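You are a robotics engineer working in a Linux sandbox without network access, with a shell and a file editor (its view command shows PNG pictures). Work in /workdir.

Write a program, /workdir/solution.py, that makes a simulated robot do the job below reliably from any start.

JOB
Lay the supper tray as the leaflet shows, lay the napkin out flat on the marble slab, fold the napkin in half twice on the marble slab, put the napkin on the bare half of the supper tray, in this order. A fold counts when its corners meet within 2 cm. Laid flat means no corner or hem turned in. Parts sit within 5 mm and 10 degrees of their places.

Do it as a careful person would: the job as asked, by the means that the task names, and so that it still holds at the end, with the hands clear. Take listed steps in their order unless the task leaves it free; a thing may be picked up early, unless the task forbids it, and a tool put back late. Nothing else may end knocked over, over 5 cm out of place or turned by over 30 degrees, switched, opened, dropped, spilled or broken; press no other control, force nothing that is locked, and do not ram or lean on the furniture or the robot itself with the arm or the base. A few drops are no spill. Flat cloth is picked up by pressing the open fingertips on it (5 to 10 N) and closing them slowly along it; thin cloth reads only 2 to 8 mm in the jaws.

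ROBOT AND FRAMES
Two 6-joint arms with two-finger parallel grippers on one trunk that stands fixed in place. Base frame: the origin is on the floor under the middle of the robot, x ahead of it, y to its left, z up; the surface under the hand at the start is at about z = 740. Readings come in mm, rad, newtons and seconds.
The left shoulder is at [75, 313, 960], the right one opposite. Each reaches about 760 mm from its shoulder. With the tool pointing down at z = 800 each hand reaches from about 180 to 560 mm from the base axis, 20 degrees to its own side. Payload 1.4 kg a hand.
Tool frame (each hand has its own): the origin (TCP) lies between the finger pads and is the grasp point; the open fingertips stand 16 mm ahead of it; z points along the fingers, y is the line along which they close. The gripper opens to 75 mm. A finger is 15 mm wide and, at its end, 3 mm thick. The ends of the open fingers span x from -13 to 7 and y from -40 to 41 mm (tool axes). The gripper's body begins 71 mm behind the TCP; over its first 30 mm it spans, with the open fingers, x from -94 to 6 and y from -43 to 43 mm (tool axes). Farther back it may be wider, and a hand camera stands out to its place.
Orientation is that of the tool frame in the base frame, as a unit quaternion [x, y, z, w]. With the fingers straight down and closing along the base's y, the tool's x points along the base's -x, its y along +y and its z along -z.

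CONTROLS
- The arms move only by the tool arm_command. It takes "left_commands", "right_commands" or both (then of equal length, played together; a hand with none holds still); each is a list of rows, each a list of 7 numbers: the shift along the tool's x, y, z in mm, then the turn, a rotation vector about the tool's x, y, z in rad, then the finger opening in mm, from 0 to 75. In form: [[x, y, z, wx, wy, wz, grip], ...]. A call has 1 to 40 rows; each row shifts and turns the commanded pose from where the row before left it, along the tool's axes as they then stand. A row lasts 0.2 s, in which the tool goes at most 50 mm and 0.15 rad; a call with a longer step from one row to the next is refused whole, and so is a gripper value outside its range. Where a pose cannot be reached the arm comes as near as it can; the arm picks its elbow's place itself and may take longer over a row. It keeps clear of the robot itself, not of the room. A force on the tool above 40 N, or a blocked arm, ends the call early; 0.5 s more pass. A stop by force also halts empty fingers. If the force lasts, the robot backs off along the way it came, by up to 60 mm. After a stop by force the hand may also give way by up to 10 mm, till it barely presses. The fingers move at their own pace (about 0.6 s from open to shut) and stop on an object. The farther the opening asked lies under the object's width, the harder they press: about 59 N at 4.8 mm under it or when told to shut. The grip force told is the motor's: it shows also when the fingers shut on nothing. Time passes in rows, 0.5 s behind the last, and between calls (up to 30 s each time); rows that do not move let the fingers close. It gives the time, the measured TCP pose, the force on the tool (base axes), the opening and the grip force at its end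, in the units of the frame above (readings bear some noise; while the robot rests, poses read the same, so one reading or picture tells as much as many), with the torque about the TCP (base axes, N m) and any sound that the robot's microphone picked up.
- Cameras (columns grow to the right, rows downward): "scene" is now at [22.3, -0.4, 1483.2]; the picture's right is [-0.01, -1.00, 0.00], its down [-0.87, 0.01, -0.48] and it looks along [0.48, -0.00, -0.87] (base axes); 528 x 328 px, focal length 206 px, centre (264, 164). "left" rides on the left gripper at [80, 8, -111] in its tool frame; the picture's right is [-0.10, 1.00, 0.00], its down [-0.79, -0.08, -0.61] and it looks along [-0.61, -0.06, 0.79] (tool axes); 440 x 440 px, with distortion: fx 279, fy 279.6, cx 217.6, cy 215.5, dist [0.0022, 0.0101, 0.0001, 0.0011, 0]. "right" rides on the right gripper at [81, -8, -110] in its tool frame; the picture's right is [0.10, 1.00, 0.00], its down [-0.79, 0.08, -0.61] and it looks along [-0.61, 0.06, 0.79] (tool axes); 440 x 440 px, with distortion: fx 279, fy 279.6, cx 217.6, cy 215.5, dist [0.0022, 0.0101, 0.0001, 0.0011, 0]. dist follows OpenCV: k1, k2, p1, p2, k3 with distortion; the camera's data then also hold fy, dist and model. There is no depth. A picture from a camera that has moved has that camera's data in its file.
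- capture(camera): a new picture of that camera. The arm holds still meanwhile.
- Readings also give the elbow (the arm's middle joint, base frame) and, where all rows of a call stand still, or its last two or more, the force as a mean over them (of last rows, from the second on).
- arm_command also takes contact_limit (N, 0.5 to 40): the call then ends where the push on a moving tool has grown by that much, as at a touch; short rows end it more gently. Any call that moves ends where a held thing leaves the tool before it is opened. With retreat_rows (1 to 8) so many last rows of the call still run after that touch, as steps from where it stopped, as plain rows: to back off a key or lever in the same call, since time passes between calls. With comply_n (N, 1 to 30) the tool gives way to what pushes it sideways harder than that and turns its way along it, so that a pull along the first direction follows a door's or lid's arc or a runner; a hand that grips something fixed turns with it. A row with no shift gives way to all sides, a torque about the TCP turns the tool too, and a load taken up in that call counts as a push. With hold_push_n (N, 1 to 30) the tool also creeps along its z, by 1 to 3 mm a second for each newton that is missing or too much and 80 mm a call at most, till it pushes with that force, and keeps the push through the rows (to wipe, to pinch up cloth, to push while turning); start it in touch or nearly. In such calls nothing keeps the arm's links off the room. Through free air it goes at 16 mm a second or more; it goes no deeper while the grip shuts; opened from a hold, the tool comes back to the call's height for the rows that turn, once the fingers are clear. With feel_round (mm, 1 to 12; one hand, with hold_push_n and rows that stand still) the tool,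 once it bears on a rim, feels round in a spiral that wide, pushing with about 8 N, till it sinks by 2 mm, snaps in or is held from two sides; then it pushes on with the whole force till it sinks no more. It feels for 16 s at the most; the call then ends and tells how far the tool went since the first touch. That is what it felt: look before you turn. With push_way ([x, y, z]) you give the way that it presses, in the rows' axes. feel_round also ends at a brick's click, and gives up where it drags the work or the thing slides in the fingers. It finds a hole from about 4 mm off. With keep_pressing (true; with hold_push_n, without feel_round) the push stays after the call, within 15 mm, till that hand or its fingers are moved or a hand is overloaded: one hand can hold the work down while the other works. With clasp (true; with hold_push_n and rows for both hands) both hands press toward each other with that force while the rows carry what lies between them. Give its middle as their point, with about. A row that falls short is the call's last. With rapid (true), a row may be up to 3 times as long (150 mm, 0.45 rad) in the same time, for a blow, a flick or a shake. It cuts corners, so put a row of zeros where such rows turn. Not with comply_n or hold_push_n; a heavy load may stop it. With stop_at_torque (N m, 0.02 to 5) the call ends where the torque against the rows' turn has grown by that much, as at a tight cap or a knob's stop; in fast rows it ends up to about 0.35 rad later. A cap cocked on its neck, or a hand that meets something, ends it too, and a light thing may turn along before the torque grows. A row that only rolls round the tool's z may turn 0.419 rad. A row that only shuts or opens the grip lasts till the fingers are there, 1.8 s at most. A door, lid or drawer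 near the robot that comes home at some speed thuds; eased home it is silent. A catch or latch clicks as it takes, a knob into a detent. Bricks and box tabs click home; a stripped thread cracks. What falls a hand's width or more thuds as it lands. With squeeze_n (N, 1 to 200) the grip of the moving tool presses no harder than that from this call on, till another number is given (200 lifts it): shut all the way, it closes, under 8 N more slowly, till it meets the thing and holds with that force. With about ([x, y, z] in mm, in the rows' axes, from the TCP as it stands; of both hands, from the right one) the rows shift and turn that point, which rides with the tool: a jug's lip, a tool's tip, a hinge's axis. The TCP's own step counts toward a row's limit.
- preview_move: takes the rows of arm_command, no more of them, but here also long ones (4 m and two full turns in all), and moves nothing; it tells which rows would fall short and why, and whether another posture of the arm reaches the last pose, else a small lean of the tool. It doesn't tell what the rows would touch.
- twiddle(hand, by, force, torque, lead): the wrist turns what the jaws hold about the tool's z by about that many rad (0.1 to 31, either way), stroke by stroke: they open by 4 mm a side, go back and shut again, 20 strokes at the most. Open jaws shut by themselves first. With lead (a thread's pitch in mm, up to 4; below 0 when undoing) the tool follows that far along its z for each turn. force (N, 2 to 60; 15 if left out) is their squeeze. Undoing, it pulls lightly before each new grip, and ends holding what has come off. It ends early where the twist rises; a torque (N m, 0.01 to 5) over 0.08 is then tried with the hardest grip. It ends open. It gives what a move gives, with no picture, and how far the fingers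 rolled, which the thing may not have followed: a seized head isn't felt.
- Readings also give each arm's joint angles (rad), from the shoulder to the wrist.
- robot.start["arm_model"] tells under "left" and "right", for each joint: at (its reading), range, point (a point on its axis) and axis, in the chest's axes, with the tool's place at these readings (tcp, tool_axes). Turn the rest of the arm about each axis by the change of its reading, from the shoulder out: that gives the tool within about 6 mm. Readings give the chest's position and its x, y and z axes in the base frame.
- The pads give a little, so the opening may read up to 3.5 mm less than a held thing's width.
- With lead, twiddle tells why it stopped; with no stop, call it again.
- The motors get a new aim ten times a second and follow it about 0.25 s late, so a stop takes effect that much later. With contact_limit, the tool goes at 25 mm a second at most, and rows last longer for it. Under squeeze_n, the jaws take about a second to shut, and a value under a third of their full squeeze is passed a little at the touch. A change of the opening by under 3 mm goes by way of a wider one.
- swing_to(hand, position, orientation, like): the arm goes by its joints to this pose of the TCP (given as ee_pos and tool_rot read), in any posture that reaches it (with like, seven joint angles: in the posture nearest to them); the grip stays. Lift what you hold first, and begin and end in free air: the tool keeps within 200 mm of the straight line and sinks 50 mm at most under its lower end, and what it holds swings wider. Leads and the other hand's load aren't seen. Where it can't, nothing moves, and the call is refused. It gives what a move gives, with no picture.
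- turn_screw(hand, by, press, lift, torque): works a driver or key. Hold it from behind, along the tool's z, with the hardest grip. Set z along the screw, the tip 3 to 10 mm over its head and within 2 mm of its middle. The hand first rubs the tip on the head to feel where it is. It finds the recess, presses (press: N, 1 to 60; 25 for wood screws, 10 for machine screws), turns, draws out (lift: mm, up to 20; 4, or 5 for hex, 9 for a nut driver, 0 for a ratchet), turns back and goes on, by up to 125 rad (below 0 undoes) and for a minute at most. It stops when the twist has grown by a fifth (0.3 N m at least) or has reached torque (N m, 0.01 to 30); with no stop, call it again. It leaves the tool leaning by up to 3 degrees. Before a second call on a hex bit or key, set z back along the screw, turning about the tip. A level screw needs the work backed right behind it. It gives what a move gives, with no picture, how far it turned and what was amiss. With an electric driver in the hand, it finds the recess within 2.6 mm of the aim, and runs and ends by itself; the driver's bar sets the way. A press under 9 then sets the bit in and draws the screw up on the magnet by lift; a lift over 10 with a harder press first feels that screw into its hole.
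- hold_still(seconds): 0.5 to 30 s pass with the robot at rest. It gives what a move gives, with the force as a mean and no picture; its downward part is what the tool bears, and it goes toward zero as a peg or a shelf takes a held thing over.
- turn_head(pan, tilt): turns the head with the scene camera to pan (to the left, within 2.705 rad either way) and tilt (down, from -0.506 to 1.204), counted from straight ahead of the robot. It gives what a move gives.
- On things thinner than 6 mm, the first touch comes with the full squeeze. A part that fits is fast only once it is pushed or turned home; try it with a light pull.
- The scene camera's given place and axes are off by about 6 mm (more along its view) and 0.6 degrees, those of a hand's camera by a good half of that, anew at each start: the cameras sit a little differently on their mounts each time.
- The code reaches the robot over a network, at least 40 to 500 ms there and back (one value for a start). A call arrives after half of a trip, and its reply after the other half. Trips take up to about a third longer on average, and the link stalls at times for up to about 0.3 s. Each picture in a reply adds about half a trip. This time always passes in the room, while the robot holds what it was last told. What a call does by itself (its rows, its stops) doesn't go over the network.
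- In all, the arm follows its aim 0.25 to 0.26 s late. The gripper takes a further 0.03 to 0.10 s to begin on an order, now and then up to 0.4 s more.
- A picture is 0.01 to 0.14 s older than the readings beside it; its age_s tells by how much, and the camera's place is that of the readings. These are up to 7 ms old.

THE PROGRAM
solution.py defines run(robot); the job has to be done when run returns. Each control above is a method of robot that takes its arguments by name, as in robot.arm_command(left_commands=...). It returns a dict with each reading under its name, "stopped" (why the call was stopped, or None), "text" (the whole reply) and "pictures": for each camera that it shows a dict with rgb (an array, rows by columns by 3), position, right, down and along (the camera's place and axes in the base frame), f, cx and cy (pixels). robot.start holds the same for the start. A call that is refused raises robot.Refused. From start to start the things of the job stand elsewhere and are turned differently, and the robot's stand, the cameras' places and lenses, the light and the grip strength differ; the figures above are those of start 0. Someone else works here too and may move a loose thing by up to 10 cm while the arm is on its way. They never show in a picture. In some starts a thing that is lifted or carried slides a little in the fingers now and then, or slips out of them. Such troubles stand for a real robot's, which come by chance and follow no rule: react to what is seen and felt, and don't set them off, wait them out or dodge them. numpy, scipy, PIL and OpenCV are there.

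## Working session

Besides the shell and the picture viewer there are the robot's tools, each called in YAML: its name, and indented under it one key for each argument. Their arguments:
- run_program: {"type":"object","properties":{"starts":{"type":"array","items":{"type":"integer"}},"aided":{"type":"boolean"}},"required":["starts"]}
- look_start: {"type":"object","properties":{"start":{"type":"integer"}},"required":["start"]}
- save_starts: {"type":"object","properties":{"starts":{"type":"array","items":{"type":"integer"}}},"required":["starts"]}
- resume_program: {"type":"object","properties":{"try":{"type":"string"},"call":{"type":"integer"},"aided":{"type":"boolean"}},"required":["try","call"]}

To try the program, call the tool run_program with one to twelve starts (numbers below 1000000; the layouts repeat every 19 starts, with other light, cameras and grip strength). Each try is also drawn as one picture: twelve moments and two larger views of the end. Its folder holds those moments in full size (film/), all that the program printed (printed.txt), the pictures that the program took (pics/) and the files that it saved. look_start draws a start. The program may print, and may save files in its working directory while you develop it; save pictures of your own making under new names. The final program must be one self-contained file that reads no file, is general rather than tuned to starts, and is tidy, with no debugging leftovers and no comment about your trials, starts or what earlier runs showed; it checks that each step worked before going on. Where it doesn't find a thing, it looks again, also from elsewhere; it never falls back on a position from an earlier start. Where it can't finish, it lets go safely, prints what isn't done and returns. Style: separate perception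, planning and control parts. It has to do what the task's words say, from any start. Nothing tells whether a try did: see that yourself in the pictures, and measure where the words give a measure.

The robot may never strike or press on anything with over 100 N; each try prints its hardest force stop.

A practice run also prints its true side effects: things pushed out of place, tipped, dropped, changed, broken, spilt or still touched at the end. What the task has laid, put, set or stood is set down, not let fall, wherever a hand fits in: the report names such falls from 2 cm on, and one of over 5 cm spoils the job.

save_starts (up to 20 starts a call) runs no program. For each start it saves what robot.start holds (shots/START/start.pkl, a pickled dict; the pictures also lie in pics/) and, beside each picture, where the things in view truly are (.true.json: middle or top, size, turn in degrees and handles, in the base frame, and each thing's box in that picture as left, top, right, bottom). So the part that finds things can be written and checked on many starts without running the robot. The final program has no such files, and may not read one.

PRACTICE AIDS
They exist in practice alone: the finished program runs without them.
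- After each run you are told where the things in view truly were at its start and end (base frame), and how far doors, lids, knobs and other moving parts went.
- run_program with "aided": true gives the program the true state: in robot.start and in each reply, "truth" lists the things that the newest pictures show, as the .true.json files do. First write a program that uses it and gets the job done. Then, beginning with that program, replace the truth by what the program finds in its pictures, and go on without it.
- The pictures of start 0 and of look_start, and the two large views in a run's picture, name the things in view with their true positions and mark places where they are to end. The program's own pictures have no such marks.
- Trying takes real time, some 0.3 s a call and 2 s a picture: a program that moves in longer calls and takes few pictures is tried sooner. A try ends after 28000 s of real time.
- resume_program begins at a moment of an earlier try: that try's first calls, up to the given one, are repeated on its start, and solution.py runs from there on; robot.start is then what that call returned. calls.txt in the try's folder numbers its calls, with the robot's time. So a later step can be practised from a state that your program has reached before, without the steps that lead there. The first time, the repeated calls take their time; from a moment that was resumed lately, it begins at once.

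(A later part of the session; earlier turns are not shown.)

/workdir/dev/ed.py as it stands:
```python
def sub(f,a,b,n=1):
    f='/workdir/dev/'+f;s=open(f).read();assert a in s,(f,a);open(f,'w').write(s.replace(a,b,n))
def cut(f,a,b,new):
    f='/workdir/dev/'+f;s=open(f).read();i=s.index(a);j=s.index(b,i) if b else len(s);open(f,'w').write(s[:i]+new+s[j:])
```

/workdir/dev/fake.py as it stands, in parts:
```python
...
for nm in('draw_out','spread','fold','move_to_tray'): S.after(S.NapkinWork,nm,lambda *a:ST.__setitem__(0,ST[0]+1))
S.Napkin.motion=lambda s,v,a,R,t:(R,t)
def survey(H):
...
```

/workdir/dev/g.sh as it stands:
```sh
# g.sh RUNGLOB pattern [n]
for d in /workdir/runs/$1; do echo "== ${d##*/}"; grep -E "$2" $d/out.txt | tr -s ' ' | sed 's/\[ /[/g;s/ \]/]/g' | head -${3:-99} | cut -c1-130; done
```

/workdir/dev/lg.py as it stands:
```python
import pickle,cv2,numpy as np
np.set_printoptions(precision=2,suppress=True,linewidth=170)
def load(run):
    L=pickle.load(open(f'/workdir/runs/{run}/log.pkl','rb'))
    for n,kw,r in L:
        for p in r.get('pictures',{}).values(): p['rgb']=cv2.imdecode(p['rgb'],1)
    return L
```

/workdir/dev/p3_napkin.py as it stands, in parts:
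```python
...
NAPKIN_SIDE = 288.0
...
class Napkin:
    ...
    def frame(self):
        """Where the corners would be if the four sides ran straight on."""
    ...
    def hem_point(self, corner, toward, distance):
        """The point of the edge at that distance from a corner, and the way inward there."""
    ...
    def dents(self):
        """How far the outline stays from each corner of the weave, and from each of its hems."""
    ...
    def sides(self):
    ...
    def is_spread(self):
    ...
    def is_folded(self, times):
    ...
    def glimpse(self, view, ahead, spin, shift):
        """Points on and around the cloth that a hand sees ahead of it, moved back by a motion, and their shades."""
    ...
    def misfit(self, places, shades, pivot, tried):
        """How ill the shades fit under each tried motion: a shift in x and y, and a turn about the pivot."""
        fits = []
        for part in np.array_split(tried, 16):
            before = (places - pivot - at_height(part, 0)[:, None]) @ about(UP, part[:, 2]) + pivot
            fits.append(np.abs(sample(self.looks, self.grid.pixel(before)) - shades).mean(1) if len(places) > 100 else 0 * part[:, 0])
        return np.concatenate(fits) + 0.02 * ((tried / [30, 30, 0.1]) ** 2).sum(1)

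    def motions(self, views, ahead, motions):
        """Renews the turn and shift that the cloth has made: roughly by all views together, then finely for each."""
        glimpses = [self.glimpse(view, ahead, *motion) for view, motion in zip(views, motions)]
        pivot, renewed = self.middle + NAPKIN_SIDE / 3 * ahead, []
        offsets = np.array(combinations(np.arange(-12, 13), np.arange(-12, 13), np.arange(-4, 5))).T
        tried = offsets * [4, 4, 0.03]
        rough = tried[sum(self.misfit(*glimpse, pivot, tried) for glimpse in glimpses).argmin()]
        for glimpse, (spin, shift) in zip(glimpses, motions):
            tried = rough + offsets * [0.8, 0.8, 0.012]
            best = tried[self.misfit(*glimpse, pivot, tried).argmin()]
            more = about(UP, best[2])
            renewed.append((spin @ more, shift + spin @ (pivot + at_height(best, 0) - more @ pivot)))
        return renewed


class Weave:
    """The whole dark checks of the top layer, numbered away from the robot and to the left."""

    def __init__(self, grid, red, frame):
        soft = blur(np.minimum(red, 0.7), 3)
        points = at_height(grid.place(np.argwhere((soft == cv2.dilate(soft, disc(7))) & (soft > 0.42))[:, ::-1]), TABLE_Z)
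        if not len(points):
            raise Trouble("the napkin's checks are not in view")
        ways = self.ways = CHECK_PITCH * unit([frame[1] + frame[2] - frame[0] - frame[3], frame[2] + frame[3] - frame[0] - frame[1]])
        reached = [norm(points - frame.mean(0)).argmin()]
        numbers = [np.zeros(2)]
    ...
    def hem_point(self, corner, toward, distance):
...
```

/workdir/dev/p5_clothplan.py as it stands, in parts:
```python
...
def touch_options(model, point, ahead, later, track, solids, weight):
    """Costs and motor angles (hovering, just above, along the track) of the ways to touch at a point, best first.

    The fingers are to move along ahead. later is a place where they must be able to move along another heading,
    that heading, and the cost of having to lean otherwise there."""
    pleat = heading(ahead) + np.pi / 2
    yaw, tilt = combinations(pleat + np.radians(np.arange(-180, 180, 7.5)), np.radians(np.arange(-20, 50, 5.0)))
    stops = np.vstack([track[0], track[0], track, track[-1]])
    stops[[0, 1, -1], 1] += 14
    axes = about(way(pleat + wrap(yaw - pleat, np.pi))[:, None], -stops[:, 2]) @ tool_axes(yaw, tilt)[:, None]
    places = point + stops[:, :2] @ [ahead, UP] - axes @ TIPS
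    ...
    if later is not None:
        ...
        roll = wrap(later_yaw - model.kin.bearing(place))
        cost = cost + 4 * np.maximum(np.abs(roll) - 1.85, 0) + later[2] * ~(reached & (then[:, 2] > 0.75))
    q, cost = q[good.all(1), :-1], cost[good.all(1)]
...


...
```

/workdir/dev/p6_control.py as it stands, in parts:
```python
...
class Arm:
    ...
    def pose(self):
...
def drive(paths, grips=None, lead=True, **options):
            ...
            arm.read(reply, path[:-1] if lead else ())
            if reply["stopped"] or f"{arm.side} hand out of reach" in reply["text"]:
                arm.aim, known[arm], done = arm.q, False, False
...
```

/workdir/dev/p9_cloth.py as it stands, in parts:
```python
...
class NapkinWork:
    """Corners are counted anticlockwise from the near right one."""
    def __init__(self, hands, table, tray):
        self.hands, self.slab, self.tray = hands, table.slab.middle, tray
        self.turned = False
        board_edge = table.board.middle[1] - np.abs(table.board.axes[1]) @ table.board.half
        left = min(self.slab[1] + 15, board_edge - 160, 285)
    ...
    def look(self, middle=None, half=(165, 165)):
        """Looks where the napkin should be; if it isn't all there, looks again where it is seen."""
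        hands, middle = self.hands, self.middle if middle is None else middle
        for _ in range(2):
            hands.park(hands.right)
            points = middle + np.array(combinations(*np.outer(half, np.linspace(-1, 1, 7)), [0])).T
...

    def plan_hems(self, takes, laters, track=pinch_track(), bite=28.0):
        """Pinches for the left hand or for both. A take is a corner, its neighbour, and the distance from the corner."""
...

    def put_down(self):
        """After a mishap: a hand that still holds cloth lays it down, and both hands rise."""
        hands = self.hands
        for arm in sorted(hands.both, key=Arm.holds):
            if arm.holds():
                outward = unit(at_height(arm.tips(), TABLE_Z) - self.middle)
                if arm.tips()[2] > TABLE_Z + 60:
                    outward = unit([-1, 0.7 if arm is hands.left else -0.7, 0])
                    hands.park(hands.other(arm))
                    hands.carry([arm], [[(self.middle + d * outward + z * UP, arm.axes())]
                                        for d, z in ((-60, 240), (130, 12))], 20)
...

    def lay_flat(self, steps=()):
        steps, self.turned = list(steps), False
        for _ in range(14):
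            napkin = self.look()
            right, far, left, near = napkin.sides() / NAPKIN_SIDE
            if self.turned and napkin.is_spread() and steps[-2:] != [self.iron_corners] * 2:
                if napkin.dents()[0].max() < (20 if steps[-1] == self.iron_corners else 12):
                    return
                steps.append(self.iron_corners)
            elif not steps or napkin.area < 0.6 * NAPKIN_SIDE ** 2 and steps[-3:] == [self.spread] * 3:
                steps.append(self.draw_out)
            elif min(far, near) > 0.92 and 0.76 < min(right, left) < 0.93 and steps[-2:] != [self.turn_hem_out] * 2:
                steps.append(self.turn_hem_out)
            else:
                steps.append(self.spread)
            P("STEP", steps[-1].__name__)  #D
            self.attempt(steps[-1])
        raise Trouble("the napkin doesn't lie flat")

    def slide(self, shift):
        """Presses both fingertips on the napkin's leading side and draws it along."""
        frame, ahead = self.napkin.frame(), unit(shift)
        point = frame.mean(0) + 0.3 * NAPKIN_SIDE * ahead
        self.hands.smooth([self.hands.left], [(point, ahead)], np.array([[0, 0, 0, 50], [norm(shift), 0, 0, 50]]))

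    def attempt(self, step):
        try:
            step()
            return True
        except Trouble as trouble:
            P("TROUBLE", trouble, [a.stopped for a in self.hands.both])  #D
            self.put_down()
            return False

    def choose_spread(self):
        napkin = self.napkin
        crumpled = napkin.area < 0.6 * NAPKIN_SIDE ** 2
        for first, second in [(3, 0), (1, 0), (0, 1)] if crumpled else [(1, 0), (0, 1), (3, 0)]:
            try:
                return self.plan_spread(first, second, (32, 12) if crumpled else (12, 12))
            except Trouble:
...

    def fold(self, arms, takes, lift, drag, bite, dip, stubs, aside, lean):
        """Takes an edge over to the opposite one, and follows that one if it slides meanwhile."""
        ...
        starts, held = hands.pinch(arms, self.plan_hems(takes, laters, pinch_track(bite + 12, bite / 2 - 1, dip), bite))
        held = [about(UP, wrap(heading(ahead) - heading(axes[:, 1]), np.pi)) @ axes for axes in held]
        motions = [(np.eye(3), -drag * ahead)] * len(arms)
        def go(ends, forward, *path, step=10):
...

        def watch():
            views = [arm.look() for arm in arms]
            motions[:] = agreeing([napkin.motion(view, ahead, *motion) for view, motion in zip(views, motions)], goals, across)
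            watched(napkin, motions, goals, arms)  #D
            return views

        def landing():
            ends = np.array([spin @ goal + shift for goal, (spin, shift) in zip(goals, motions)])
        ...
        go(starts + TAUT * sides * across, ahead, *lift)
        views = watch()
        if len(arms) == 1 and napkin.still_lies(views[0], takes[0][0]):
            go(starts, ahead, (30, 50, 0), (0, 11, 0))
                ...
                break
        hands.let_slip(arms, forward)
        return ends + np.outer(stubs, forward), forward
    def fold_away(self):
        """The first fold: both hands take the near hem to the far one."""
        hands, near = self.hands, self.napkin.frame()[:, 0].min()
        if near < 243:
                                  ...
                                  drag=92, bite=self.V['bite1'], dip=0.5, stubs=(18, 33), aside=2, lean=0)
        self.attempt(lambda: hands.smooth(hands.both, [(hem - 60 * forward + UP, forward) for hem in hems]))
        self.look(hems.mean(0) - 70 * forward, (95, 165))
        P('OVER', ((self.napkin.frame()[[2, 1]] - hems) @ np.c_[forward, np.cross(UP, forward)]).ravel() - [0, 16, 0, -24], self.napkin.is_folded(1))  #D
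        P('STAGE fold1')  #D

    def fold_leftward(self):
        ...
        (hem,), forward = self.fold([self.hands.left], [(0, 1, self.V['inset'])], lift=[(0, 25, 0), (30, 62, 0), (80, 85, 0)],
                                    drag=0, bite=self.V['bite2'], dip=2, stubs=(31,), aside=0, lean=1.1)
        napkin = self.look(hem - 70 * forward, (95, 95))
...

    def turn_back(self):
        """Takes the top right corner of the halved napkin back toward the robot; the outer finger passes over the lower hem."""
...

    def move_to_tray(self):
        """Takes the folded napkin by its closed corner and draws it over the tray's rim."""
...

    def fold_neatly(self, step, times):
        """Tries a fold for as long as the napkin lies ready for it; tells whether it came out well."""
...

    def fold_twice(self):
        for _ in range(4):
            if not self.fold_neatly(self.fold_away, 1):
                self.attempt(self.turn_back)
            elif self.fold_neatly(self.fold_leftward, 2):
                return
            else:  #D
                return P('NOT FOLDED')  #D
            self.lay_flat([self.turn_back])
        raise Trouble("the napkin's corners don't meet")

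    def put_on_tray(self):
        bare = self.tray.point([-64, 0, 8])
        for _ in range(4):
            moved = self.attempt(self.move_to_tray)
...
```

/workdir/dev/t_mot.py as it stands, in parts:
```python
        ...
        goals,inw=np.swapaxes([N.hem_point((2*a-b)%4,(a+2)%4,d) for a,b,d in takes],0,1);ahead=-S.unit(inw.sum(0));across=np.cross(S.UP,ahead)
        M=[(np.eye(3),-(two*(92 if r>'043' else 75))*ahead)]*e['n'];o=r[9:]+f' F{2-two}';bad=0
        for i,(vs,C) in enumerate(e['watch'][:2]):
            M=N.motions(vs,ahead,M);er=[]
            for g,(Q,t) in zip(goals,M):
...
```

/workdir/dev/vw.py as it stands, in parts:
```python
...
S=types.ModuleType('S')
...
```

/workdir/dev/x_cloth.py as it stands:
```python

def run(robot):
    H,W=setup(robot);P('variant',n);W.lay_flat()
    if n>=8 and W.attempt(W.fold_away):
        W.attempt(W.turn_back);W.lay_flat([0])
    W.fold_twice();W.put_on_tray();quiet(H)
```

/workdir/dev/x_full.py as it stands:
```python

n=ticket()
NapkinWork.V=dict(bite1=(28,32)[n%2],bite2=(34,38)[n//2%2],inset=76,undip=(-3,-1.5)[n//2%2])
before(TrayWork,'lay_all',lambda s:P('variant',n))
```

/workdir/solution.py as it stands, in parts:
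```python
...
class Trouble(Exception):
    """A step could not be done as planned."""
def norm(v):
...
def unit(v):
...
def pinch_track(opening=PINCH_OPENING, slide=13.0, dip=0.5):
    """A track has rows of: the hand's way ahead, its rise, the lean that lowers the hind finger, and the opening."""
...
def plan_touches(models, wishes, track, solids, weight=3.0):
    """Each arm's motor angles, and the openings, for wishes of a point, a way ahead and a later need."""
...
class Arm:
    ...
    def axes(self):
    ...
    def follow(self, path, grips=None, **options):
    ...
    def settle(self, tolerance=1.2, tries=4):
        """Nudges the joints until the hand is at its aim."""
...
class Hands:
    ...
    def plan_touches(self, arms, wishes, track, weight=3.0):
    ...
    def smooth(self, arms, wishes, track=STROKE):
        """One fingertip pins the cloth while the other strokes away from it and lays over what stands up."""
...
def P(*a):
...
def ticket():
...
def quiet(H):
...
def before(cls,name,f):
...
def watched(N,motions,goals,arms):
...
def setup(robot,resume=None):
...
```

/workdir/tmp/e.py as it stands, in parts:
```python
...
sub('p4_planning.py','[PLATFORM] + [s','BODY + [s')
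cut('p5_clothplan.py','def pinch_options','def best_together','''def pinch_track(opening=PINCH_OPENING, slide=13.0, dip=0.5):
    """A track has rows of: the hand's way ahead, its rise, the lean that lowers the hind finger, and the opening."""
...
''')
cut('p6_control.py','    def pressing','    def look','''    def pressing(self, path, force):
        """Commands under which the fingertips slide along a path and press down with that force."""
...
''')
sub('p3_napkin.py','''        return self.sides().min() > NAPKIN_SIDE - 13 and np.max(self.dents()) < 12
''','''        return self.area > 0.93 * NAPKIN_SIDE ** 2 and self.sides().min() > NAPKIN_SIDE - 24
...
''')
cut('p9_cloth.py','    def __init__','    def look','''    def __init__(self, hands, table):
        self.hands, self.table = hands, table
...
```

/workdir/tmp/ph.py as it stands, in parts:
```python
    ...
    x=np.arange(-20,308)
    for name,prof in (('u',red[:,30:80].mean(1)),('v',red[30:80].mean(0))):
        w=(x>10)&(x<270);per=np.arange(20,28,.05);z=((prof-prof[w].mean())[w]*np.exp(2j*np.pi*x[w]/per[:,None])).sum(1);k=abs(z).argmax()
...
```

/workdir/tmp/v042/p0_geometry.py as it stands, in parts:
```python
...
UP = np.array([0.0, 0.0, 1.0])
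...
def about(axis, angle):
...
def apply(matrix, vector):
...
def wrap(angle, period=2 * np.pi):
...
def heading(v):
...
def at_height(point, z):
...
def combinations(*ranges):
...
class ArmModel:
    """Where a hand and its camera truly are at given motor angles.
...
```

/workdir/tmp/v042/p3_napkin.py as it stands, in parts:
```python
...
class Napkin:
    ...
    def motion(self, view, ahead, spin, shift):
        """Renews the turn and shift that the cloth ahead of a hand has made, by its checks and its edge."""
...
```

```bash
cd /workdir; grep -E " pinch .*\(([4-9]|1[0-9])\.[0-9]," runs/03[5-9]_*/out.txt runs/04*/out.txt | sed 's/runs.//;s/.out.txt//;s/)\] .*//' | head -30; echo; for s in 173 198 178 160 193 192; do echo == $s; grep -B3 "TROUBLE" runs/043_start$s/out.txt | tr -s ' ' | sed 's/\[ /[/g' | grep -E "LOOK|STEP|TROUB|smooth" | cut -c1-210 | head -14; done
```

```text
035_start103:63 pinch [(7.4, 98, -20), (2.1, 127, 9
035_start83:63 pinch [(7.8, 95, -14), (1.7, 89, 34
036_start124:173 pinch [(8.0, -5, 0
036_start136:88 pinch [(1.9, -6, 4), (7.4, -35, -9
036_start140:139 pinch [(7.0, -56, 0
036_start140:161 pinch [(6.3, -55, 0
036_start140:173 pinch [(4.5, -52, 0
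036_start140:209 pinch [(8.4, -25, 0
036_start147:226 pinch [(8.8, 12, 0
042_start123:309 pinch [(7.6, 109, -10), (1.9, 90, 39
042_start123:362 pinch [(1.6, 91, 0), (8.1, 83, 9
042_start126:460 pinch [(8.3, -4, 0
042_start130:267 pinch [(6.5, 96, -14), (1.6, 117, 5
042_start130:293 pinch [(1.9, -10, 9), (7.0, -25, 0
042_start132:351 pinch [(7.1, 3, 0
043_start160:143 pinch [(8.4, 89, -14), (1.9, 88, 0
043_start173:98 pinch [(8.4, 81, 0), (1.6, 110, 30
043_start179:138 pinch [(8.6, 91, -19), (1.9, 89, 0
043_start179:217 pinch [(2.4, 46, -19), (8.6, 26, -5
043_start192:348 pinch [(8.0, -7, 0

== 173
54 LOOK 0.41 [202 115 239 220] 19 [496 397 1 456 306 1 338 211 11 330 393 10] 0.42 791.0
54 STEP spread
61 TROUBLE a hand was stopped ['stopped in row 1 (right hand): the held thing left the tool; the commanded pose is now the measured one', 'stopped in row 1 (right hand): the held thing left the tool; the comman
72 LOOK 0.48 [202 131 268 250] 29 [498 400 1 453 306 1 336 203 13 322 408 11] 0.48 788.0
72 STEP spread
80 TROUBLE the fingers closed on nothing [None, None]
== 198
88 LOOK 0.83 [273 265 287 241] 134 [489 289 1 537 32 1 252 38 14 260 261 5] 0.84 765.0
88 STEP spread
97 TROUBLE a hand was stopped ['stopped in row 5 (right hand): the held thing left the tool; the commanded pose is now the measured one', 'stopped in row 5 (right hand): the held thing left the tool; the comman
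== 178
80 LOOK 0.81 [263 234 269 263] 117 [511 438 1 530 157 1 244 172 10 254 409 13] 0.81 769.0
80 STEP spread
89 TROUBLE the fingers closed on nothing [None, None]
== 160
81 LOOK 0.84 [283 242 281 251] 132 [514 325 1 550 45 1 262 31 13 250 266 1] 0.86 767.0
81 STEP spread
90 TROUBLE the fingers closed on nothing [None, None]
187 TROUBLE both layers came up [None, None]
== 193
106 smoothed [529 439 1 499 155 1 261 157 7 254 438 1] 0.87 770.0
111 LOOK 0.89 [245 278 301 275] 145 [6 35 13 17 17 19 14 5] [529 439 1 499 155 1 261 157 7 254 438 1] 0.87 770.0
111 STEP spread
119 TROUBLE the fingers closed on nothing [None, None]
247 LOOK 0.64 [258 289 119 315] 1 [475 438 1 434 311 10 215 186 38 409 163 11] 0.64 778.0
247 STEP spread
247 TROUBLE no two corners are within reach [None, None]
251 LOOK 0.65 [259 289 116 318] 1 [475 438 1 434 311 10 215 186 38 409 163 11] 0.64 778.0
251 STEP spread
251 TROUBLE no two corners are within reach [None, None]
255 LOOK 0.65 [262 290 118 319] 1 [475 438 1 434 311 10 215 186 38 409 163 11] 0.64 778.0
255 STEP spread
255 TROUBLE no two corners are within reach [None, None]
259 LOOK 0.64 [258 289 114 315] 1 [475 438 1 434 311 10 215 186 38 409 163 11] 0.64 778.0
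== 192
132 smoothed [542 468 1 264 417 12 310 136 1 585 199 17] 0.96 757.0
136 LOOK 0.97 [286 289 280 286] 144 [9 11 5 9 3 5 2 9] [542 468 1 264 417 12 310 136 1 585 199 17] 0.96 757.0
145 TROUBLE the fingers closed on nothing [None, None]
162 TROUBLE the fingers closed on nothing [None, None]
173 LOOK 0.96 [281 291 280 283] 144 [11 10 6 6 4 4 2 6] [542 468 1 266 424 9 308 155 1 577 192 17] 0.95 757.0
182 TROUBLE the fingers closed on nothing [None, None]
195 LOOK 0.96 [276 292 287 284] 143 [13 10 6 8 4 3 2 8] [544 466 1 266 426 9 306 158 1 573 190 17] 0.95 757.0
204 TROUBLE the fingers closed on nothing [None, None]
217 LOOK 0.96 [278 291 282 284] 144 [14 11 5 7 4 3 2 7] [545 464 1 267 427 7 307 157 1 571 188 17] 0.95 757.0
226 TROUBLE both layers came up [None, None]
271 smoothed [493 402 1 511 124 1 229 140 19 234 418 6] 0.95 759.0
275 LOOK 0.96 [294 281 277 283] 144 [11 8 15 2 9 8 5 3] [493 402 1 511 124 1 229 140 19 234 418 6] 0.95 759.0
277 TROUBLE a hand was stopped ['stopped in row 5 (left hand): the force on the tool passed its limit at 40 N (the readings are from after the stop); the commanded pose is now the measured one', None]
```

```bash
cd /workdir/dev; cat > pz.py <<'E'
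# state at the end of each pinch
from vw import *
R=[]
for d in sorted(sum([glob.glob(f'/workdir/runs/{n}_*') for n in sys.argv[1:]],[])):
    L=pickle.load(open(d+'/log.pkl','rb'));er=[kw for n,kw,r in L if n=='note:models'][-1]
    for p in L[0][2]['pictures'].values(): p['rgb']=cv2.imdecode(p['rgb'],1)
    M={s:S.ArmModel(L[0][2],s) for s in er};C=[l for l in L if not l[0].startswith('note')]
    for s in M: M[s].errors=er[s]['errors']
    for i,(n,kw,r) in enumerate(C[:-1]):
        for s in M:
            g=[x[6] for x in kw.get(s+'_commands',[])]
            if len(g)>12 and 39<g[0]<52 and g[-1]==0 and g[5]==g[0]:
                p,A=M[s].pose(np.array(r[s+'_joint angles'])[S.JOINTS]);t=p+A@S.TIPS;p0,A0=M[s].pose(np.array(C[i-1][2][s+'_joint angles'])[S.JOINTS])
                sg=np.sign((t-p0-A0@S.TIPS)@A[:,1]);o=min(r[s+'_opening'],C[i+1][2].get(s+'_opening',9))
                R.append((d[14:17]+'_'+d[23:],i,s[0],len(kw),o,t[0],t[1],t[2]-740,sg*A0[2,1]*40,sg*A[2,1]*40,np.degrees(S.wrap(S.heading(A[:,1])-np.pi/2)),np.degrees(np.arcsin(-A[2,0])),sg*(t-p0-A0@S.TIPS)@A[:,1],g[0]))
pickle.dump(R,open('/workdir/tmp/pz.pkl','wb'));np.set_printoptions(precision=1,suppress=True,linewidth=150)
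print('open x y z dip0 dip1 yaw tilt slide g')
for r in R:
    if r[4]<1 or r[4]>5: print(*r[:4],np.array(r[4:]))
for s in'lr':
    G=np.array([r[4:] for r in R if r[2]==s and r[3]==2 and 1<r[4]<5]);print(s,len(G),G.mean(0),G.std(0))
E
python3 pz.py 042 043; sed -n 276,279p ../runs/043_start192/calls.txt | cut -c1-200; python3 - <<'E'
import pickle
C=[l for l in pickle.load(open('/workdir/runs/043_start192/log.pkl','rb')) if not l[0].startswith('note')]
for i in(274,276,277): print(i,C[i][0],list(C[i][1]),{k:v for k,v in C[i][2].items() if 'ee_pos' in k or k=='left_wrist_force' or k=='left_joint angles'})
E
```

```text
open x y z dip0 dip1 yaw tilt slide g
042_114 295 r 2 [  0.  283.4  49.5  -0.4   0.8  -0.3  95.    4.7   5.9  40. ]
042_123 308 l 2 [  7.6 362.3 306.3   1.3   0.4   0.5 109.7  -9.9  11.9  40. ]
042_123 361 r 2 [  8.1 271.6 168.9  -0.3   0.3   0.1  83.7   9.5   9.7  40. ]
042_125 443 r 2 [  0.  273.   65.5  -0.5   0.7   0.1  92.4  -0.5   6.1  40. ]
042_125 462 r 2 [  0.  265.5  65.9   0.2   0.7  -0.   92.3   4.5   7.2  40. ]
042_125 492 r 2 [  0.  253.   72.4  -0.2   0.7   0.1  92.3  -0.3   6.6  40. ]
042_125 523 r 2 [  0.7 251.1  72.3   0.2   0.7   0.1  90.1   4.6   6.6  40. ]
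042_125 591 l 1 [  0.  279.3 244.5  -1.5   1.6  -0.7 -52.4   0.3  10.   48. ]
042_126 459 l 1 [  8.3 410.9 263.6   0.9   1.9   0.5  -4.6   0.    8.5  40. ]
042_130 266 l 2 [  6.5 325.9 238.6   2.8   0.6  -0.3  96.6 -14.9   5.3  40. ]
042_130 292 r 2 [  7.  275.1  89.8  -0.9   0.3  -0.1 -26.3   0.1   7.2  40. ]
042_132 350 l 1 [  7.1 391.8 305.2   0.3   1.8   0.3   3.4   0.    8.6  40. ]
043_159 47 l 1 [  7.2 360.  324.5   0.9  -0.2   1.4 -36.1   0.    8.8  50. ]
043_160 89 l 2 [  0.  530.4  69.7   0.9   0.7  -0.4 -18.4  15.5   3.5  40. ]
043_160 142 l 2 [  8.4 260.1 274.8   1.5   0.7  -0.1  90.1 -15.3   6.7  40. ]
043_173 60 l 2 [  7.3 334.9 384.7   2.2   0.5   0.3  77.8 -15.3  10.5  40. ]
043_173 60 r 2 [  0.  344.8 238.4   4.3   0.4   0.8 105.4  29.8  12.5  40. ]
043_173 79 r 2 [  0.  342.8 222.1   0.3   0.8   0.3 107.7  29.2   7.6  40. ]
043_173 97 l 2 [  8.4 310.8 418.7  -0.3   0.6  -0.3  82.   -0.1   5.8  40. ]
043_178 88 r 2 [  0.5 267.3 193.7   0.1   0.6   0.2 -50.8  -9.2   7.9  40. ]
043_179 137 l 2 [  8.6 255.6 276.9   1.8   0.5  -0.3  91.6 -20.1   8.4  44. ]
043_179 216 r 2 [  8.6 276.4  -8.7  -1.9   0.7  -0.7  26.8  -5.1   1.6  40. ]
043_179 360 l 2 [  40.   391.4  -56.2   -1.5    0.5    0.7 -120.2   34.4    0.8   40. ]
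043_179 360 r 2 [ 40.  216.1  54.7  -2.4  -0.7  -0.3 -47.8 -14.4   3.8  40. ]
043_179 412 l 2 [  0.  510.9  72.   -0.5   0.4  -0.2   6.9  10.4   5.9  40. ]
043_179 442 l 2 [  0.  510.4  68.7   0.3   0.6  -0.2 -16.8  20.7   6.1  40. ]
043_192 45 l 1 [ 25.4 353.  386.2  -1.1   0.2   1.2 -29.5   0.4   6.4  50. ]
043_192 92 l 2 [ 39.8 520.2 185.9  -3.7   0.2   0.5   4.6   4.9   1.3  40. ]
043_192 92 r 2 [ 40.2 248.6 168.3  -2.   -0.5  -0.3 -26.6  -9.8   2.   40. ]
043_192 144 l 2 [  0.  270.7 407.   -1.9  -2.1  -0.8 101.6   0.6  27.5  44. ]
043_192 161 l 2 [  0.  271.6 408.   -1.7  -2.1  -0.6 101.4   1.   28.7  44. ]
043_192 181 l 2 [  0.  274.1 412.6  -1.8  -2.1  -1.2  98.2  -0.1  24.3  44. ]
043_192 203 l 2 [  0.  272.8 414.2  -1.7  -2.2  -0.9  98.9   0.3  26.2  44. ]
043_192 347 l 1 [  8.  371.9 172.6  -1.3   1.8   1.5  -7.9   0.2  11.4  46. ]
043_193 47 l 1 [ 15.7 417.1 375.6   0.3  -0.1   1.8 -36.    0.1  12.3  50. ]
043_193 118 l 2 [  0.  511.3 155.    0.7   0.5  -0.4  -8.2  14.7   6.8  40. ]
043_198 96 r 2 [  0.  269.4  60.2  -0.1   0.4  -0.3 -31.5  -4.5   7.3  40. ]
l 89 [  1.9 368.1 267.9   0.6   0.5   0.   42.7  -0.2   8.   40.2] [  0.2 111.7 116.5   1.3   0.2   0.5  58.9  12.1   2.7   0.9]
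r 91 [  1.9 300.6 127.7   0.4   0.4   0.1  68.2  14.2   7.8  40.4] [ 0.3 51.8 64.9  1.8  0.3  0.4 52.3 17.1  3.7  1.3]
276 709.4 s arm_command
277 711.1 s arm_command
278 712.2 s swing_to
279 714.5 s arm_command
274 arm_command ['left_commands'] {'left_ee_pos': [301.8, 204.3, 927.5], 'left_wrist_force': [1.3, -0.8, -1.3], 'left_joint angles': [0.67, 0.258, 0.0, 1.854, 1.199, 1.963, -0.288], 'right_ee_pos': [325.5, -411.7, 973.6]}
276 arm_command ['left_commands'] {'left_ee_pos': [444.1, 266.5, 792.2], 'left_wrist_force': [-1.0, 0.1, 0.8], 'left_joint angles': [0.19, 0.689, 0.0, 1.669, 0.826, 1.553, -1.34], 'right_ee_pos': [325.5, -411.7, 973.6]}
277 arm_command ['left_commands'] {'left_ee_pos': [442.7, 266.0, 757.1], 'left_wrist_force': [-0.6, 0.0, 3.9], 'left_joint angles': [0.19, 0.757, 0.0, 1.712, 0.71, 1.546, -1.354], 'right_ee_pos': [325.4, -411.6, 973.4]}
```

```bash
cd /workdir/dev; python3 - <<'E'
import pickle,numpy as np,glob,re
from scipy.spatial.transform import Rotation as Ro
np.set_printoptions(precision=1,suppress=True)
C=[l for l in pickle.load(open('/workdir/runs/043_start192/log.pkl','rb')) if not l[0].startswith('note')]
for i,(n,kw,r) in enumerate(C):
    if 'text' in r or n=='swing_to': print(i,n,[len(v) for v in kw.values()],r.get('stopped'),re.findall(r'.{0,60}out of reach.{0,120}',r.get('text','')))
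cmd=None
for i,(n,kw,r) in enumerate(C[:280]):
    if n=='swing_to' and kw['hand']=='left': cmd=np.array(kw['position']),Ro.from_quat(kw['orientation'])
    if 'left_commands' in kw:
        for w in kw['left_commands']: cmd=cmd[0]+cmd[1].apply(w[:3]),cmd[1]*Ro.from_rotvec(w[3:6])
        if i in(90,92,93,137,139,140,141,142,143,144,276,277): print(i,len(kw['left_commands']),cmd[0],np.array(r['left_ee_pos'])-cmd[0],np.array(r['left_joint angles']))
print(np.array(C[277][1]['left_commands']))
E
```

```text
1 swing_to [4, 3, 4, 7] None []
3 swing_to [5, 3, 4, 7] None []
45 arm_command [24] stopped in row 13 (left hand): the held thing left the tool; the commanded pose is now the measured one []
46 swing_to [4, 3, 4, 7] None []
92 arm_command [22, 22] None ["right hand out of reach, approached as far as the arm can: row 5 (row 5: the arm would meet the robot's body; short by 4.0 mm and 0.017 rad)"]
93 swing_to [5, 3, 4, 7] None []
277 arm_command [5] stopped in row 5 (left hand): the force on the tool passed its limit at 40 N (the readings are from after the stop); the commanded pose is now the measured one []
278 swing_to [4, 3, 4, 7] None []
92 22 [527.3 190.3 759.1] [ -0.2 -14.   -3.4] [0.2 1.1 0.  1.  0.9 1.6 0.3]
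137 15 [269.5 410.  826.8] [-14.5 -12.8 -17.3] [-0.6  0.1  0.   2.4  0.6  1.6  1.2]
139 5 [270.2 411.  774.9] [-21.8 -14.4 -15.6] [-0.6  0.3  0.   2.5  0.4  1.6  1.1]
140 3 [270.2 411.  774.9] [-21.6 -14.3 -15.5] [-0.6  0.3  0.   2.5  0.4  1.6  1.1]
141 3 [270.2 411.  774.9] [-20.  -12.5 -15.1] [-0.6  0.3  0.   2.5  0.3  1.6  1.1]
144 23 [283.  412.5 759.4] [-6.5 -5.  -2.3] [-0.6  0.4  0.   2.4  0.3  1.6  1.2]
276 9 [459.7 271.6 825.3] [-15.6  -5.1 -33.1] [ 0.2  0.7  0.   1.7  0.8  1.6 -1.3]
277 5 [460.1 271.3 773.5] [-17.4  -5.3 -16.4] [ 0.2  0.8  0.   1.7  0.7  1.5 -1.4]
[[  0.2   2.6  14.2  -0.   -0.    0.   50. ]
 [  3.2  -8.4  32.4   0.    0.   -0.   50. ]
 [  1.   -1.3  16.9  -0.   -0.   -0.   50. ]
 [  0.    0.    0.    0.    0.    0.   50. ]
 [ -1.5   5.5 -12.1  -0.    0.   -0.   50. ]]
```

```bash
cd /workdir/dev; python3 - <<'E'
from ed import *
sub('p6_control.py','''f"{arm.side} hand out of reach" in reply["text"]''','''"hand out of reach" in reply["text"]''')
f='p3_napkin.py'
cut(f,"    def motions(self, views","\n\nclass Weave",'''    def motion(self, views, ahead, spin, shift, reach=11):
        """Renews the turn and shift that the cloth has made, by its checks and its edge, within reach of the known one."""
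        glimpses = [self.glimpse(view, ahead, spin, shift) for view in views]
        glimpses = [(places, shades) for places, shades in glimpses if len(places) > 240]
        if not glimpses:
            return spin, shift
        pivot, best = np.vstack([places for places, _ in glimpses]).mean(0), np.zeros(3)
        for steps, count in (([3.6, 3.6, 0.02], int(reach / 3.6)), ([0.6, 0.6, 0.005], 3)):
            tried = best + np.array(combinations(*[np.arange(-n, n + 1) for n in (count, count, 4)])).T * steps
            best = tried[sum(self.misfit(*glimpse, pivot, tried) for glimpse in glimpses).argmin()]
        more = about(UP, best[2])
        return spin @ more, shift + spin @ (pivot + at_height(best, 0) - more @ pivot)
''')
sub(f,".mean(1) if len(places) > 100 else 0 * part[:, 0])",".mean(1))")
sub('t_mot.py',"M=N.motions(vs,ahead,M)","M=[N.motion(vs,ahead,*M[0],45)]*e['n'] if i==0 and two else M;M=[N.motion([v],ahead,*m) for v,m in zip(vs,M)]")
sub('t_mot.py',"-(two*(92 if r>'043' else 75))","-(two*(92 if r>'043' else 75) or 8)")
E
time python3 t_mot.py 042 043
```

```text
132 F1 [  4   0   1 -10] [ 4  0  4 -6]
154 F1 [ 2 -1 -1  8] [ 2  1  3 -3]
155 F1 [  3  -3   0 -10] [  0   0   2 -10]
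159 F1 [ 2  3 -4  9] [ 1  2  2 -4]
160 F1 [ 2  1 16  2] [ 2 -1  1 -4]
174 F1 [ 1  2 -2 -9] [-2  2 -1 -3]
178 F1 [  1  -1  -2 -11] [ 5  1 -4 -5]
179 F1 [  2  -8  24 -10] [ 1 -5  6 -2]
192 F1 [-25  -6   0  -8] [-15  -7   3  -7]
193 F1 [ 0  0 -3 -9] [ 1  0  0 -3]
(1, 0) 24 [ 1.1  0.5 -1.1 -3.4] [1.6 1.9 2.3 6.5] [1 0 2 1]
(1, 1) 24 [ 0.7  0.6  0.5 -3.2] [1.8 1.4 2.3 3.6] [1 0 0 0]
(2, 0) 20 [ 0.  -1.9] [1.2 1.3] [0 0]
(2, 1) 20 [-0.4  0.9] [1.7 2.3] [0 0]
real	0m15.437s
user	0m15.674s
sys	0m0.412s
```

```bash
cd /workdir/dev; python3 - <<'E'
from ed import *
sub('p3_napkin.py',"([3.6, 3.6, 0.02], int","([3.6, 3.6, 0.015 + reach / 3000], int")
f='p9_cloth.py'
sub(f,"self.turned = False\n","self.turned, self.mishaps = False, 0\n")
cut(f,"    def plan_hems","    def put_down",'''    def plan_hems(self, takes, laters, bite=28.0, dip=0.5):
        """Pinches for the left hand or for both. A take is a corner, its neighbour, and the distance from the corner.

        The inner finger comes down a bite from the hem; after a mishap the pinch is varied."""
        bite, dip, further = np.array([bite, dip, 0]) + [(0, 0, 0), (0, 0, 4), (4, -1, 8), (-3, 1.5, 0)][self.mishaps % 4]
        hems = [self.napkin.hem_point(corner, toward, distance + further) for corner, toward, distance in takes]
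        wishes = [(point + (bite / 2 - 6) * inward, inward, later) for (point, inward), later in zip(hems, laters)]
        return self.hands.plan_touches(self.hands.both[:len(takes)], wishes, pinch_track(bite + 12, bite / 2 - 1, dip))

''')
cut(f,"    def lay_flat","    def choose_spread",'''    def lay_flat(self, steps=()):
        steps, self.turned = list(steps), False
        for _ in range(14):
            napkin = self.look()
            right, far, left, near = napkin.sides() / NAPKIN_SIDE
            if self.turned and napkin.is_spread() and steps[-2:] != [self.iron_corners] * 2:
                if napkin.dents()[0].max() < (20 if steps[-1] == self.iron_corners else 12):
                    return
                steps.append(self.iron_corners)
            elif self.mishaps and norm(napkin.middle - self.middle) > 70 / self.mishaps and steps[-1] != self.centre:
                steps.append(self.centre)
            elif not steps or napkin.area < 0.6 * NAPKIN_SIDE ** 2 and steps[-3:] == [self.spread] * 3:
                steps.append(self.draw_out)
            elif min(far, near) > 0.92 and 0.76 < min(right, left) < 0.93 and steps[-2:] != [self.turn_hem_out] * 2:
                steps.append(self.turn_hem_out)
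            else:
                steps.append(self.spread)
            P("STEP", steps[-1].__name__)  #D
            self.attempt(steps[-1])
        raise Trouble("the napkin doesn't lie flat")

    def slide(self, shift):
        """Presses both fingertips on the napkin's leading side and draws it along."""
        napkin, ahead = self.napkin, unit(shift)
        point = napkin.middle + 0.55 * min(((napkin.hull - napkin.middle) @ ahead).max(), 160) * ahead
        P('SLIDE', shift)  #D
        self.hands.smooth([self.hands.left], [(point, ahead)], np.array([[0, 0, 0, 50], [norm(shift), 0, 0, 50]]))

    def centre(self):
        self.slide(self.middle - self.napkin.middle)

    def attempt(self, step):
        try:
            step()
            self.mishaps = 0
        except Trouble as trouble:
            P("TROUBLE", trouble, [a.stopped for a in self.hands.both])  #D
            self.mishaps += 1
            self.put_down()
        return not self.mishaps

''')
cut(f,"        held = [about(UP, wrap(heading(ahead)","        def go(",'''        if max(arm.opening for arm in arms) > 5.5:
            raise Trouble("the cloth is wedged between the fingertips")
        held = [about(UP, wrap(heading(ahead) - heading(axes[:, 1]), np.pi)) @ axes for axes in held]

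''')
cut(f,"        def watch():","        def landing():",'''        def follow(views, known):
            return [napkin.motion([view], ahead, *motion) for view, motion in zip(views, known)]

''')
cut(f,"        views = watch()","        if len(arms) == 1 and",'''        views = [arm.look() for arm in arms]
        motions = follow(views, [napkin.motion(views, ahead, np.eye(3), -drag * ahead, 7 + drag / 2.4)] * len(arms))
        watched(napkin, motions, goals, arms)  #D
''')
cut(f,"        watch()\n        for _ in range(2):","        hands.let_slip",'''        motions = follow([arm.look() for arm in arms], motions)
        watched(napkin, motions, goals, arms)  #D
        ends, forward = landing()
        go(ends, forward, (-10, height + 10, 1), (-3, height, 1), (0, height, 1), step=5)
        for arm in arms:
            arm.settle(1.5, 3)
''')
sub(f,"stubs, aside, lean):","stubs, aside, height, lean):")
cut(f,"        hands, near = self.hands","        self.attempt(lambda: hands.smooth",'''        hands = self.hands
        lacking = at_height([258, self.tray.pose[0][1] + 148, 0] - self.napkin.frame()[[0, 3]].min(0), 0)
        if lacking.max() > 18:
            self.slide(np.maximum(lacking, 0))
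            self.look()
        hems, forward = self.fold(hands.both, [(3, 0, 19), (0, 3, 24)], lift=[(0, 25, 0), (0, 80, 0), (0, 160, 0), (15, 124, 0)],
                                  drag=92, bite=self.V['bite1'], dip=0.5, stubs=(20, 35), aside=4, height=17, lean=0)
''')
sub(f,"drag=0, bite=self.V['bite2'], dip=2, stubs=(31,), aside=0, lean=1.1","drag=9, bite=self.V['bite2'], dip=2, stubs=(35,), aside=0, height=self.V['z2'], lean=1.1")
sub(f,"7 + drag / 2.4","7.5 + drag / 2.4")
cut(f,"        P('OVER'","        P('STAGE fold1')","")
cut(f,"    def turn_back","    def move_to_tray","")
cut(f,"    def fold_neatly","    def put_on_tray",'''    def fold_twice(self):
        for _ in range(10):
            if self.napkin.is_folded(2):
                return
            step = self.fold_leftward if self.napkin.is_folded(1) else self.fold_away if self.napkin.is_spread() else None
            if not step and self.napkin.area < 0.6 * NAPKIN_SIDE ** 2:  #D
                raise Trouble("NOT FOLDED")  #D
            if not step:
                self.lay_flat([self.fold_away])
            elif not self.attempt(step):
                self.look(self.napkin.middle)
        raise Trouble("the napkin's corners don't meet")

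''')
open('x_full.py','w').write('''
n=ticket()
NapkinWork.V=dict(bite1=29,bite2=(31,34)[n%2],inset=76,z2=(18,25)[n//2%2])
before(TrayWork,'lay_all',lambda s:P('variant',n))
''')
open('x_cloth.py','w').write('''
def run(robot):
    H,W=setup(robot);P('variant',n);W.lay_flat();W.fold_twice();W.put_on_tray();quiet(H)
''')
E
cd ..; sh b.sh x_full.py x_cloth.py; python3 dev/fake.py 0 9
```

```text
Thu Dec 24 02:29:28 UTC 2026
CRASH ValueError('setting an array element with a sequence. The requested array has an inhomogeneous shape
real time 9 cpu 9 MB 261
0 ['13 [(-38, 0', '28 [(88, -9), (120, 15', '60 [(0, 10), (-44, -4'] height=17, lean=0)
                              ^^^^^^^^^^^^^^^^^^^^^^^^^^^^^^^^^^^^^^^^^^^^^^^^^^^^^^^^^^^^^^^^^^^^^^^^^^^^^^^^^^^
  File "/workdir/solution.py", line 2341, in new
    r=old(s,*a,**k);f(s,r,*a);return r
  File "/workdir/solution.py", line 2165, in fold
    starts, held = hands.pinch(arms, self.plan_hems(takes, laters, pinch_track(bite + 12, bite / 2 - 1, dip), bite))
                                     ~~~~~~~~~~~~~~^^^^^^^^^^^^^^^^^^^^^^^^^^^^^^^^^^^^^^^^^^^^^^^^^^^^^^^^^^^^^^^^
  File "/workdir/solution.py", line 2020, in plan_hems
    bite, dip, further = np.array([bite, dip, 0]) + [(0, 0, 0), (0, 0, 4), (4, -1, 8), (-3, 1.5, 0)][self.mishaps % 4]
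                         ~~~~~~~~^^^^^^^^^^^^^^^^
ValueError: setting an array element with a sequence. The requested array has an inhomogeneous shape after 1 dimensions. The detected shape was (3,) + inhomogeneous part.


CRASH ValueError('setting an array element with a sequence. The requested array has an inhomogeneous shape
real time 8 cpu 17 MB 284
9 ['13 [(-38, 0', '28 [(88, 0), (98, 40', '60 [(0, 20), (45, 15'] height=17, lean=0)
                              ^^^^^^^^^^^^^^^^^^^^^^^^^^^^^^^^^^^^^^^^^^^^^^^^^^^^^^^^^^^^^^^^^^^^^^^^^^^^^^^^^^^
  File "/workdir/solution.py", line 2341, in new
    r=old(s,*a,**k);f(s,r,*a);return r
  File "/workdir/solution.py", line 2165, in fold
    starts, held = hands.pinch(arms, self.plan_hems(takes, laters, pinch_track(bite + 12, bite / 2 - 1, dip), bite))
                                     ~~~~~~~~~~~~~~^^^^^^^^^^^^^^^^^^^^^^^^^^^^^^^^^^^^^^^^^^^^^^^^^^^^^^^^^^^^^^^^
  File "/workdir/solution.py", line 2020, in plan_hems
    bite, dip, further = np.array([bite, dip, 0]) + [(0, 0, 0), (0, 0, 4), (4, -1, 8), (-3, 1.5, 0)][self.mishaps % 4]
                         ~~~~~~~~^^^^^^^^^^^^^^^^
ValueError: setting an array element with a sequence. The requested array has an inhomogeneous shape after 1 dimensions. The detected shape was (3,) + inhomogeneous part.
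```

```bash
cd /workdir/dev; python3 - <<'E'
from ed import *
sub('p9_cloth.py',"laters, pinch_track(bite + 12, bite / 2 - 1, dip), bite))","laters, bite, dip))")
import pickle,numpy as np
R=pickle.load(open('/workdir/tmp/pz.pkl','rb'))
for s in 'lr':
  for lo,hi in((60,135),(-65,60),(-135,-65)):
    print(s,lo,hi,' '.join(f'{r[11]:.0f}/{r[10]:.0f}'+('W' if r[4]>5 else 'X' if r[4]<1 else '') for r in sorted(R,key=lambda r:r[11]) if r[2]==s and r[3]==2 and lo<r[10]<hi and r[4]<20 and r[0]!='043_192'))
E
```

```text
l 60 135 -21/91 -21/80 -21/90 -21/104 -21/106 -21/93 -20/96 -20/95 -20/96 -20/110 -20/92W -16/98 -16/86 -16/87 -16/83 -16/100 -15/78W -15/90W -15/97W -10/82 -10/92 -10/94 -10/84 -10/110W -5/87 -5/94 -5/88 -5/91 -5/79 -5/91 -5/91 -5/87 -5/92 -1/93 -1/96 -0/89 -0/94 -0/94 -0/83 -0/93 -0/92 -0/90 -0/85 -0/89 -0/89 -0/82W -0/87 -0/97 -0/94 -0/92 -0/89 0/87 0/88
l -65 60 -19/47 -5/21 -0/56 -0/43 4/2 5/-1 5/1 5/-5 5/4 5/2 5/-1 5/-4 9/-63 10/0 10/-10 10/-10 10/-1 10/5 10/7X 10/-10 11/8 14/0 15/-12 15/-8X 15/-6 15/-60 15/3 15/-15 15/-18X 16/-23 16/-12 16/-16 16/-28 16/-22 20/3 21/-17X 21/-13 31/-62
l -135 -65 -0/-87 -0/-84 -0/-86 5/-88 5/-93
r 60 135 -1/98 -1/85 -1/92X -0/90 -0/92X -0/94 -0/88 4/66 4/85 4/83 4/88 4/91 5/92 5/92X 5/85 5/80 5/90X 5/86 5/93 5/95X 5/98 5/85 5/118 9/111 9/84W 10/120 10/120 10/127 10/89 10/124 12/67 14/115 14/92 14/117 14/89 15/112 15/127 16/78 18/62 19/106 19/109 19/94 19/100 24/63 24/111 24/127 29/91 29/108X 29/111 29/115 30/105X 30/85 30/87 30/108 34/106 35/125 35/92 38/89 39/112 40/115 40/95 40/116 40/94 40/93 41/95 45/96
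r -65 60 -20/-15 -15/-17 -13/30 -10/-13 -9/-43 -9/-37 -9/-46 -9/-45 -9/-22 -9/-37 -9/-51X -5/27W -5/-22 -5/-23 -5/-18 -5/-31X -4/-27 -4/-39 -4/-50 -4/-44 -4/-44 0/-26W 7/57 13/56 13/53 13/46 13/58 17/46 23/52 45/24
r -135 -65 
```

```bash
cd /workdir/dev; python3 - <<'E'
from ed import *
sub('p5_clothplan.py',"later[2] * ~(reached & (then[:, 2] > 0.75))","later[2] * ~(reached & (then[:, 2] > 0.75) & (tilt > -0.1))")
E
cd ..; sh b.sh x_full.py x_cloth.py; python3 dev/fake.py 0 8 9
```

```text
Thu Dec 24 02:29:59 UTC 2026
CRASH TypeError('<lambda>() takes 5 positional arguments but 6 were given')
real time 9 cpu 9 MB 261
0 ['13 [(-38, 0', '28 [(88, -9), (120, 15', '60 [(0, 10), (-44, -4', '90 [(90, 0), (90, 15']  hems, forward = self.fold(hands.both, [(3, 0, 19), (0, 3, 24)], lift=[(0, 25, 0), (0, 80, 0), (0, 160, 0), (15, 124, 0)],
                    ~~~~~~~~~^^^^^^^^^^^^^^^^^^^^^^^^^^^^^^^^^^^^^^^^^^^^^^^^^^^^^^^^^^^^^^^^^^^^^^^^^^^^^^^^^^^^^^^^^^^^^^^^
                              drag=92, bite=self.V['bite1'], dip=0.5, stubs=(20, 35), aside=4, height=17, lean=0)
                              ^^^^^^^^^^^^^^^^^^^^^^^^^^^^^^^^^^^^^^^^^^^^^^^^^^^^^^^^^^^^^^^^^^^^^^^^^^^^^^^^^^^
  File "/workdir/solution.py", line 2341, in new
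    r=old(s,*a,**k);f(s,r,*a);return r
  File "/workdir/solution.py", line 2185, in fold
    motions = follow(views, [napkin.motion(views, ahead, np.eye(3), -drag * ahead, 7.5 + drag / 2.4)] * len(arms))
                             ~~~~~~~~~~~~~^^^^^^^^^^^^^^^^^^^^^^^^^^^^^^^^^^^^^^^^^^^^^^^^^^^^^^^^^^
TypeError: <lambda>() takes 5 positional arguments but 6 were given


CRASH TypeError('<lambda>() takes 5 positional arguments but 6 were given')
real time 9 cpu 18 MB 286
8 ['13 [(-39, 0', '28 [(88, -14), (120, 10', '60 [(-22, 20), (-22, -9', '88 [(-89, 5), (90, 5']  hems, forward = self.fold(hands.both, [(3, 0, 19), (0, 3, 24)], lift=[(0, 25, 0), (0, 80, 0), (0, 160, 0), (15, 124, 0)],
                    ~~~~~~~~~^^^^^^^^^^^^^^^^^^^^^^^^^^^^^^^^^^^^^^^^^^^^^^^^^^^^^^^^^^^^^^^^^^^^^^^^^^^^^^^^^^^^^^^^^^^^^^^^
                              drag=92, bite=self.V['bite1'], dip=0.5, stubs=(20, 35), aside=4, height=17, lean=0)
                              ^^^^^^^^^^^^^^^^^^^^^^^^^^^^^^^^^^^^^^^^^^^^^^^^^^^^^^^^^^^^^^^^^^^^^^^^^^^^^^^^^^^
  File "/workdir/solution.py", line 2341, in new
    r=old(s,*a,**k);f(s,r,*a);return r
  File "/workdir/solution.py", line 2185, in fold
    motions = follow(views, [napkin.motion(views, ahead, np.eye(3), -drag * ahead, 7.5 + drag / 2.4)] * len(arms))
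                             ~~~~~~~~~~~~~^^^^^^^^^^^^^^^^^^^^^^^^^^^^^^^^^^^^^^^^^^^^^^^^^^^^^^^^^^
TypeError: <lambda>() takes 5 positional arguments but 6 were given


CRASH TypeError('<lambda>() takes 5 positional arguments but 6 were given')
real time 8 cpu 26 MB 286
9 ['13 [(-38, 0', '28 [(88, 0), (98, 40', '60 [(0, 20), (45, 15', '88 [(90, 0), (90, 40']  hems, forward = self.fold(hands.both, [(3, 0, 19), (0, 3, 24)], lift=[(0, 25, 0), (0, 80, 0), (0, 160, 0), (15, 124, 0)],
                    ~~~~~~~~~^^^^^^^^^^^^^^^^^^^^^^^^^^^^^^^^^^^^^^^^^^^^^^^^^^^^^^^^^^^^^^^^^^^^^^^^^^^^^^^^^^^^^^^^^^^^^^^^
                              drag=92, bite=self.V['bite1'], dip=0.5, stubs=(20, 35), aside=4, height=17, lean=0)
                              ^^^^^^^^^^^^^^^^^^^^^^^^^^^^^^^^^^^^^^^^^^^^^^^^^^^^^^^^^^^^^^^^^^^^^^^^^^^^^^^^^^^
  File "/workdir/solution.py", line 2341, in new
    r=old(s,*a,**k);f(s,r,*a);return r
  File "/workdir/solution.py", line 2185, in fold
    motions = follow(views, [napkin.motion(views, ahead, np.eye(3), -drag * ahead, 7.5 + drag / 2.4)] * len(arms))
                             ~~~~~~~~~~~~~^^^^^^^^^^^^^^^^^^^^^^^^^^^^^^^^^^^^^^^^^^^^^^^^^^^^^^^^^^
TypeError: <lambda>() takes 5 positional arguments but 6 were given
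```

```bash
cd /workdir; sed -i 's/lambda s,v,a,R,t:/lambda s,v,a,R,t,*x:/; s/\[-900:\]/[-300:]/' dev/fake.py; python3 dev/fake.py 8 3; rm -rf tmp/lock*
```

```text
real time 16 cpu 16 MB 312
8 ['13 [(-39, 0', '28 [(88, -14), (120, 10', '60 [(-22, 20), (-22, -9', '88 [(-89, 5), (90, 5', '123 [(0, 0', '153 [(-45, 0'] 

real time 17 cpu 33 MB 312
3 ['13 [(-38, 0', '28 [(88, 0), (105, 40', '60 [(0, 15), (52, 15', '88 [(90, 0), (89, 35', '123 [(0, 0', '153 [(-44, 0'] 
```

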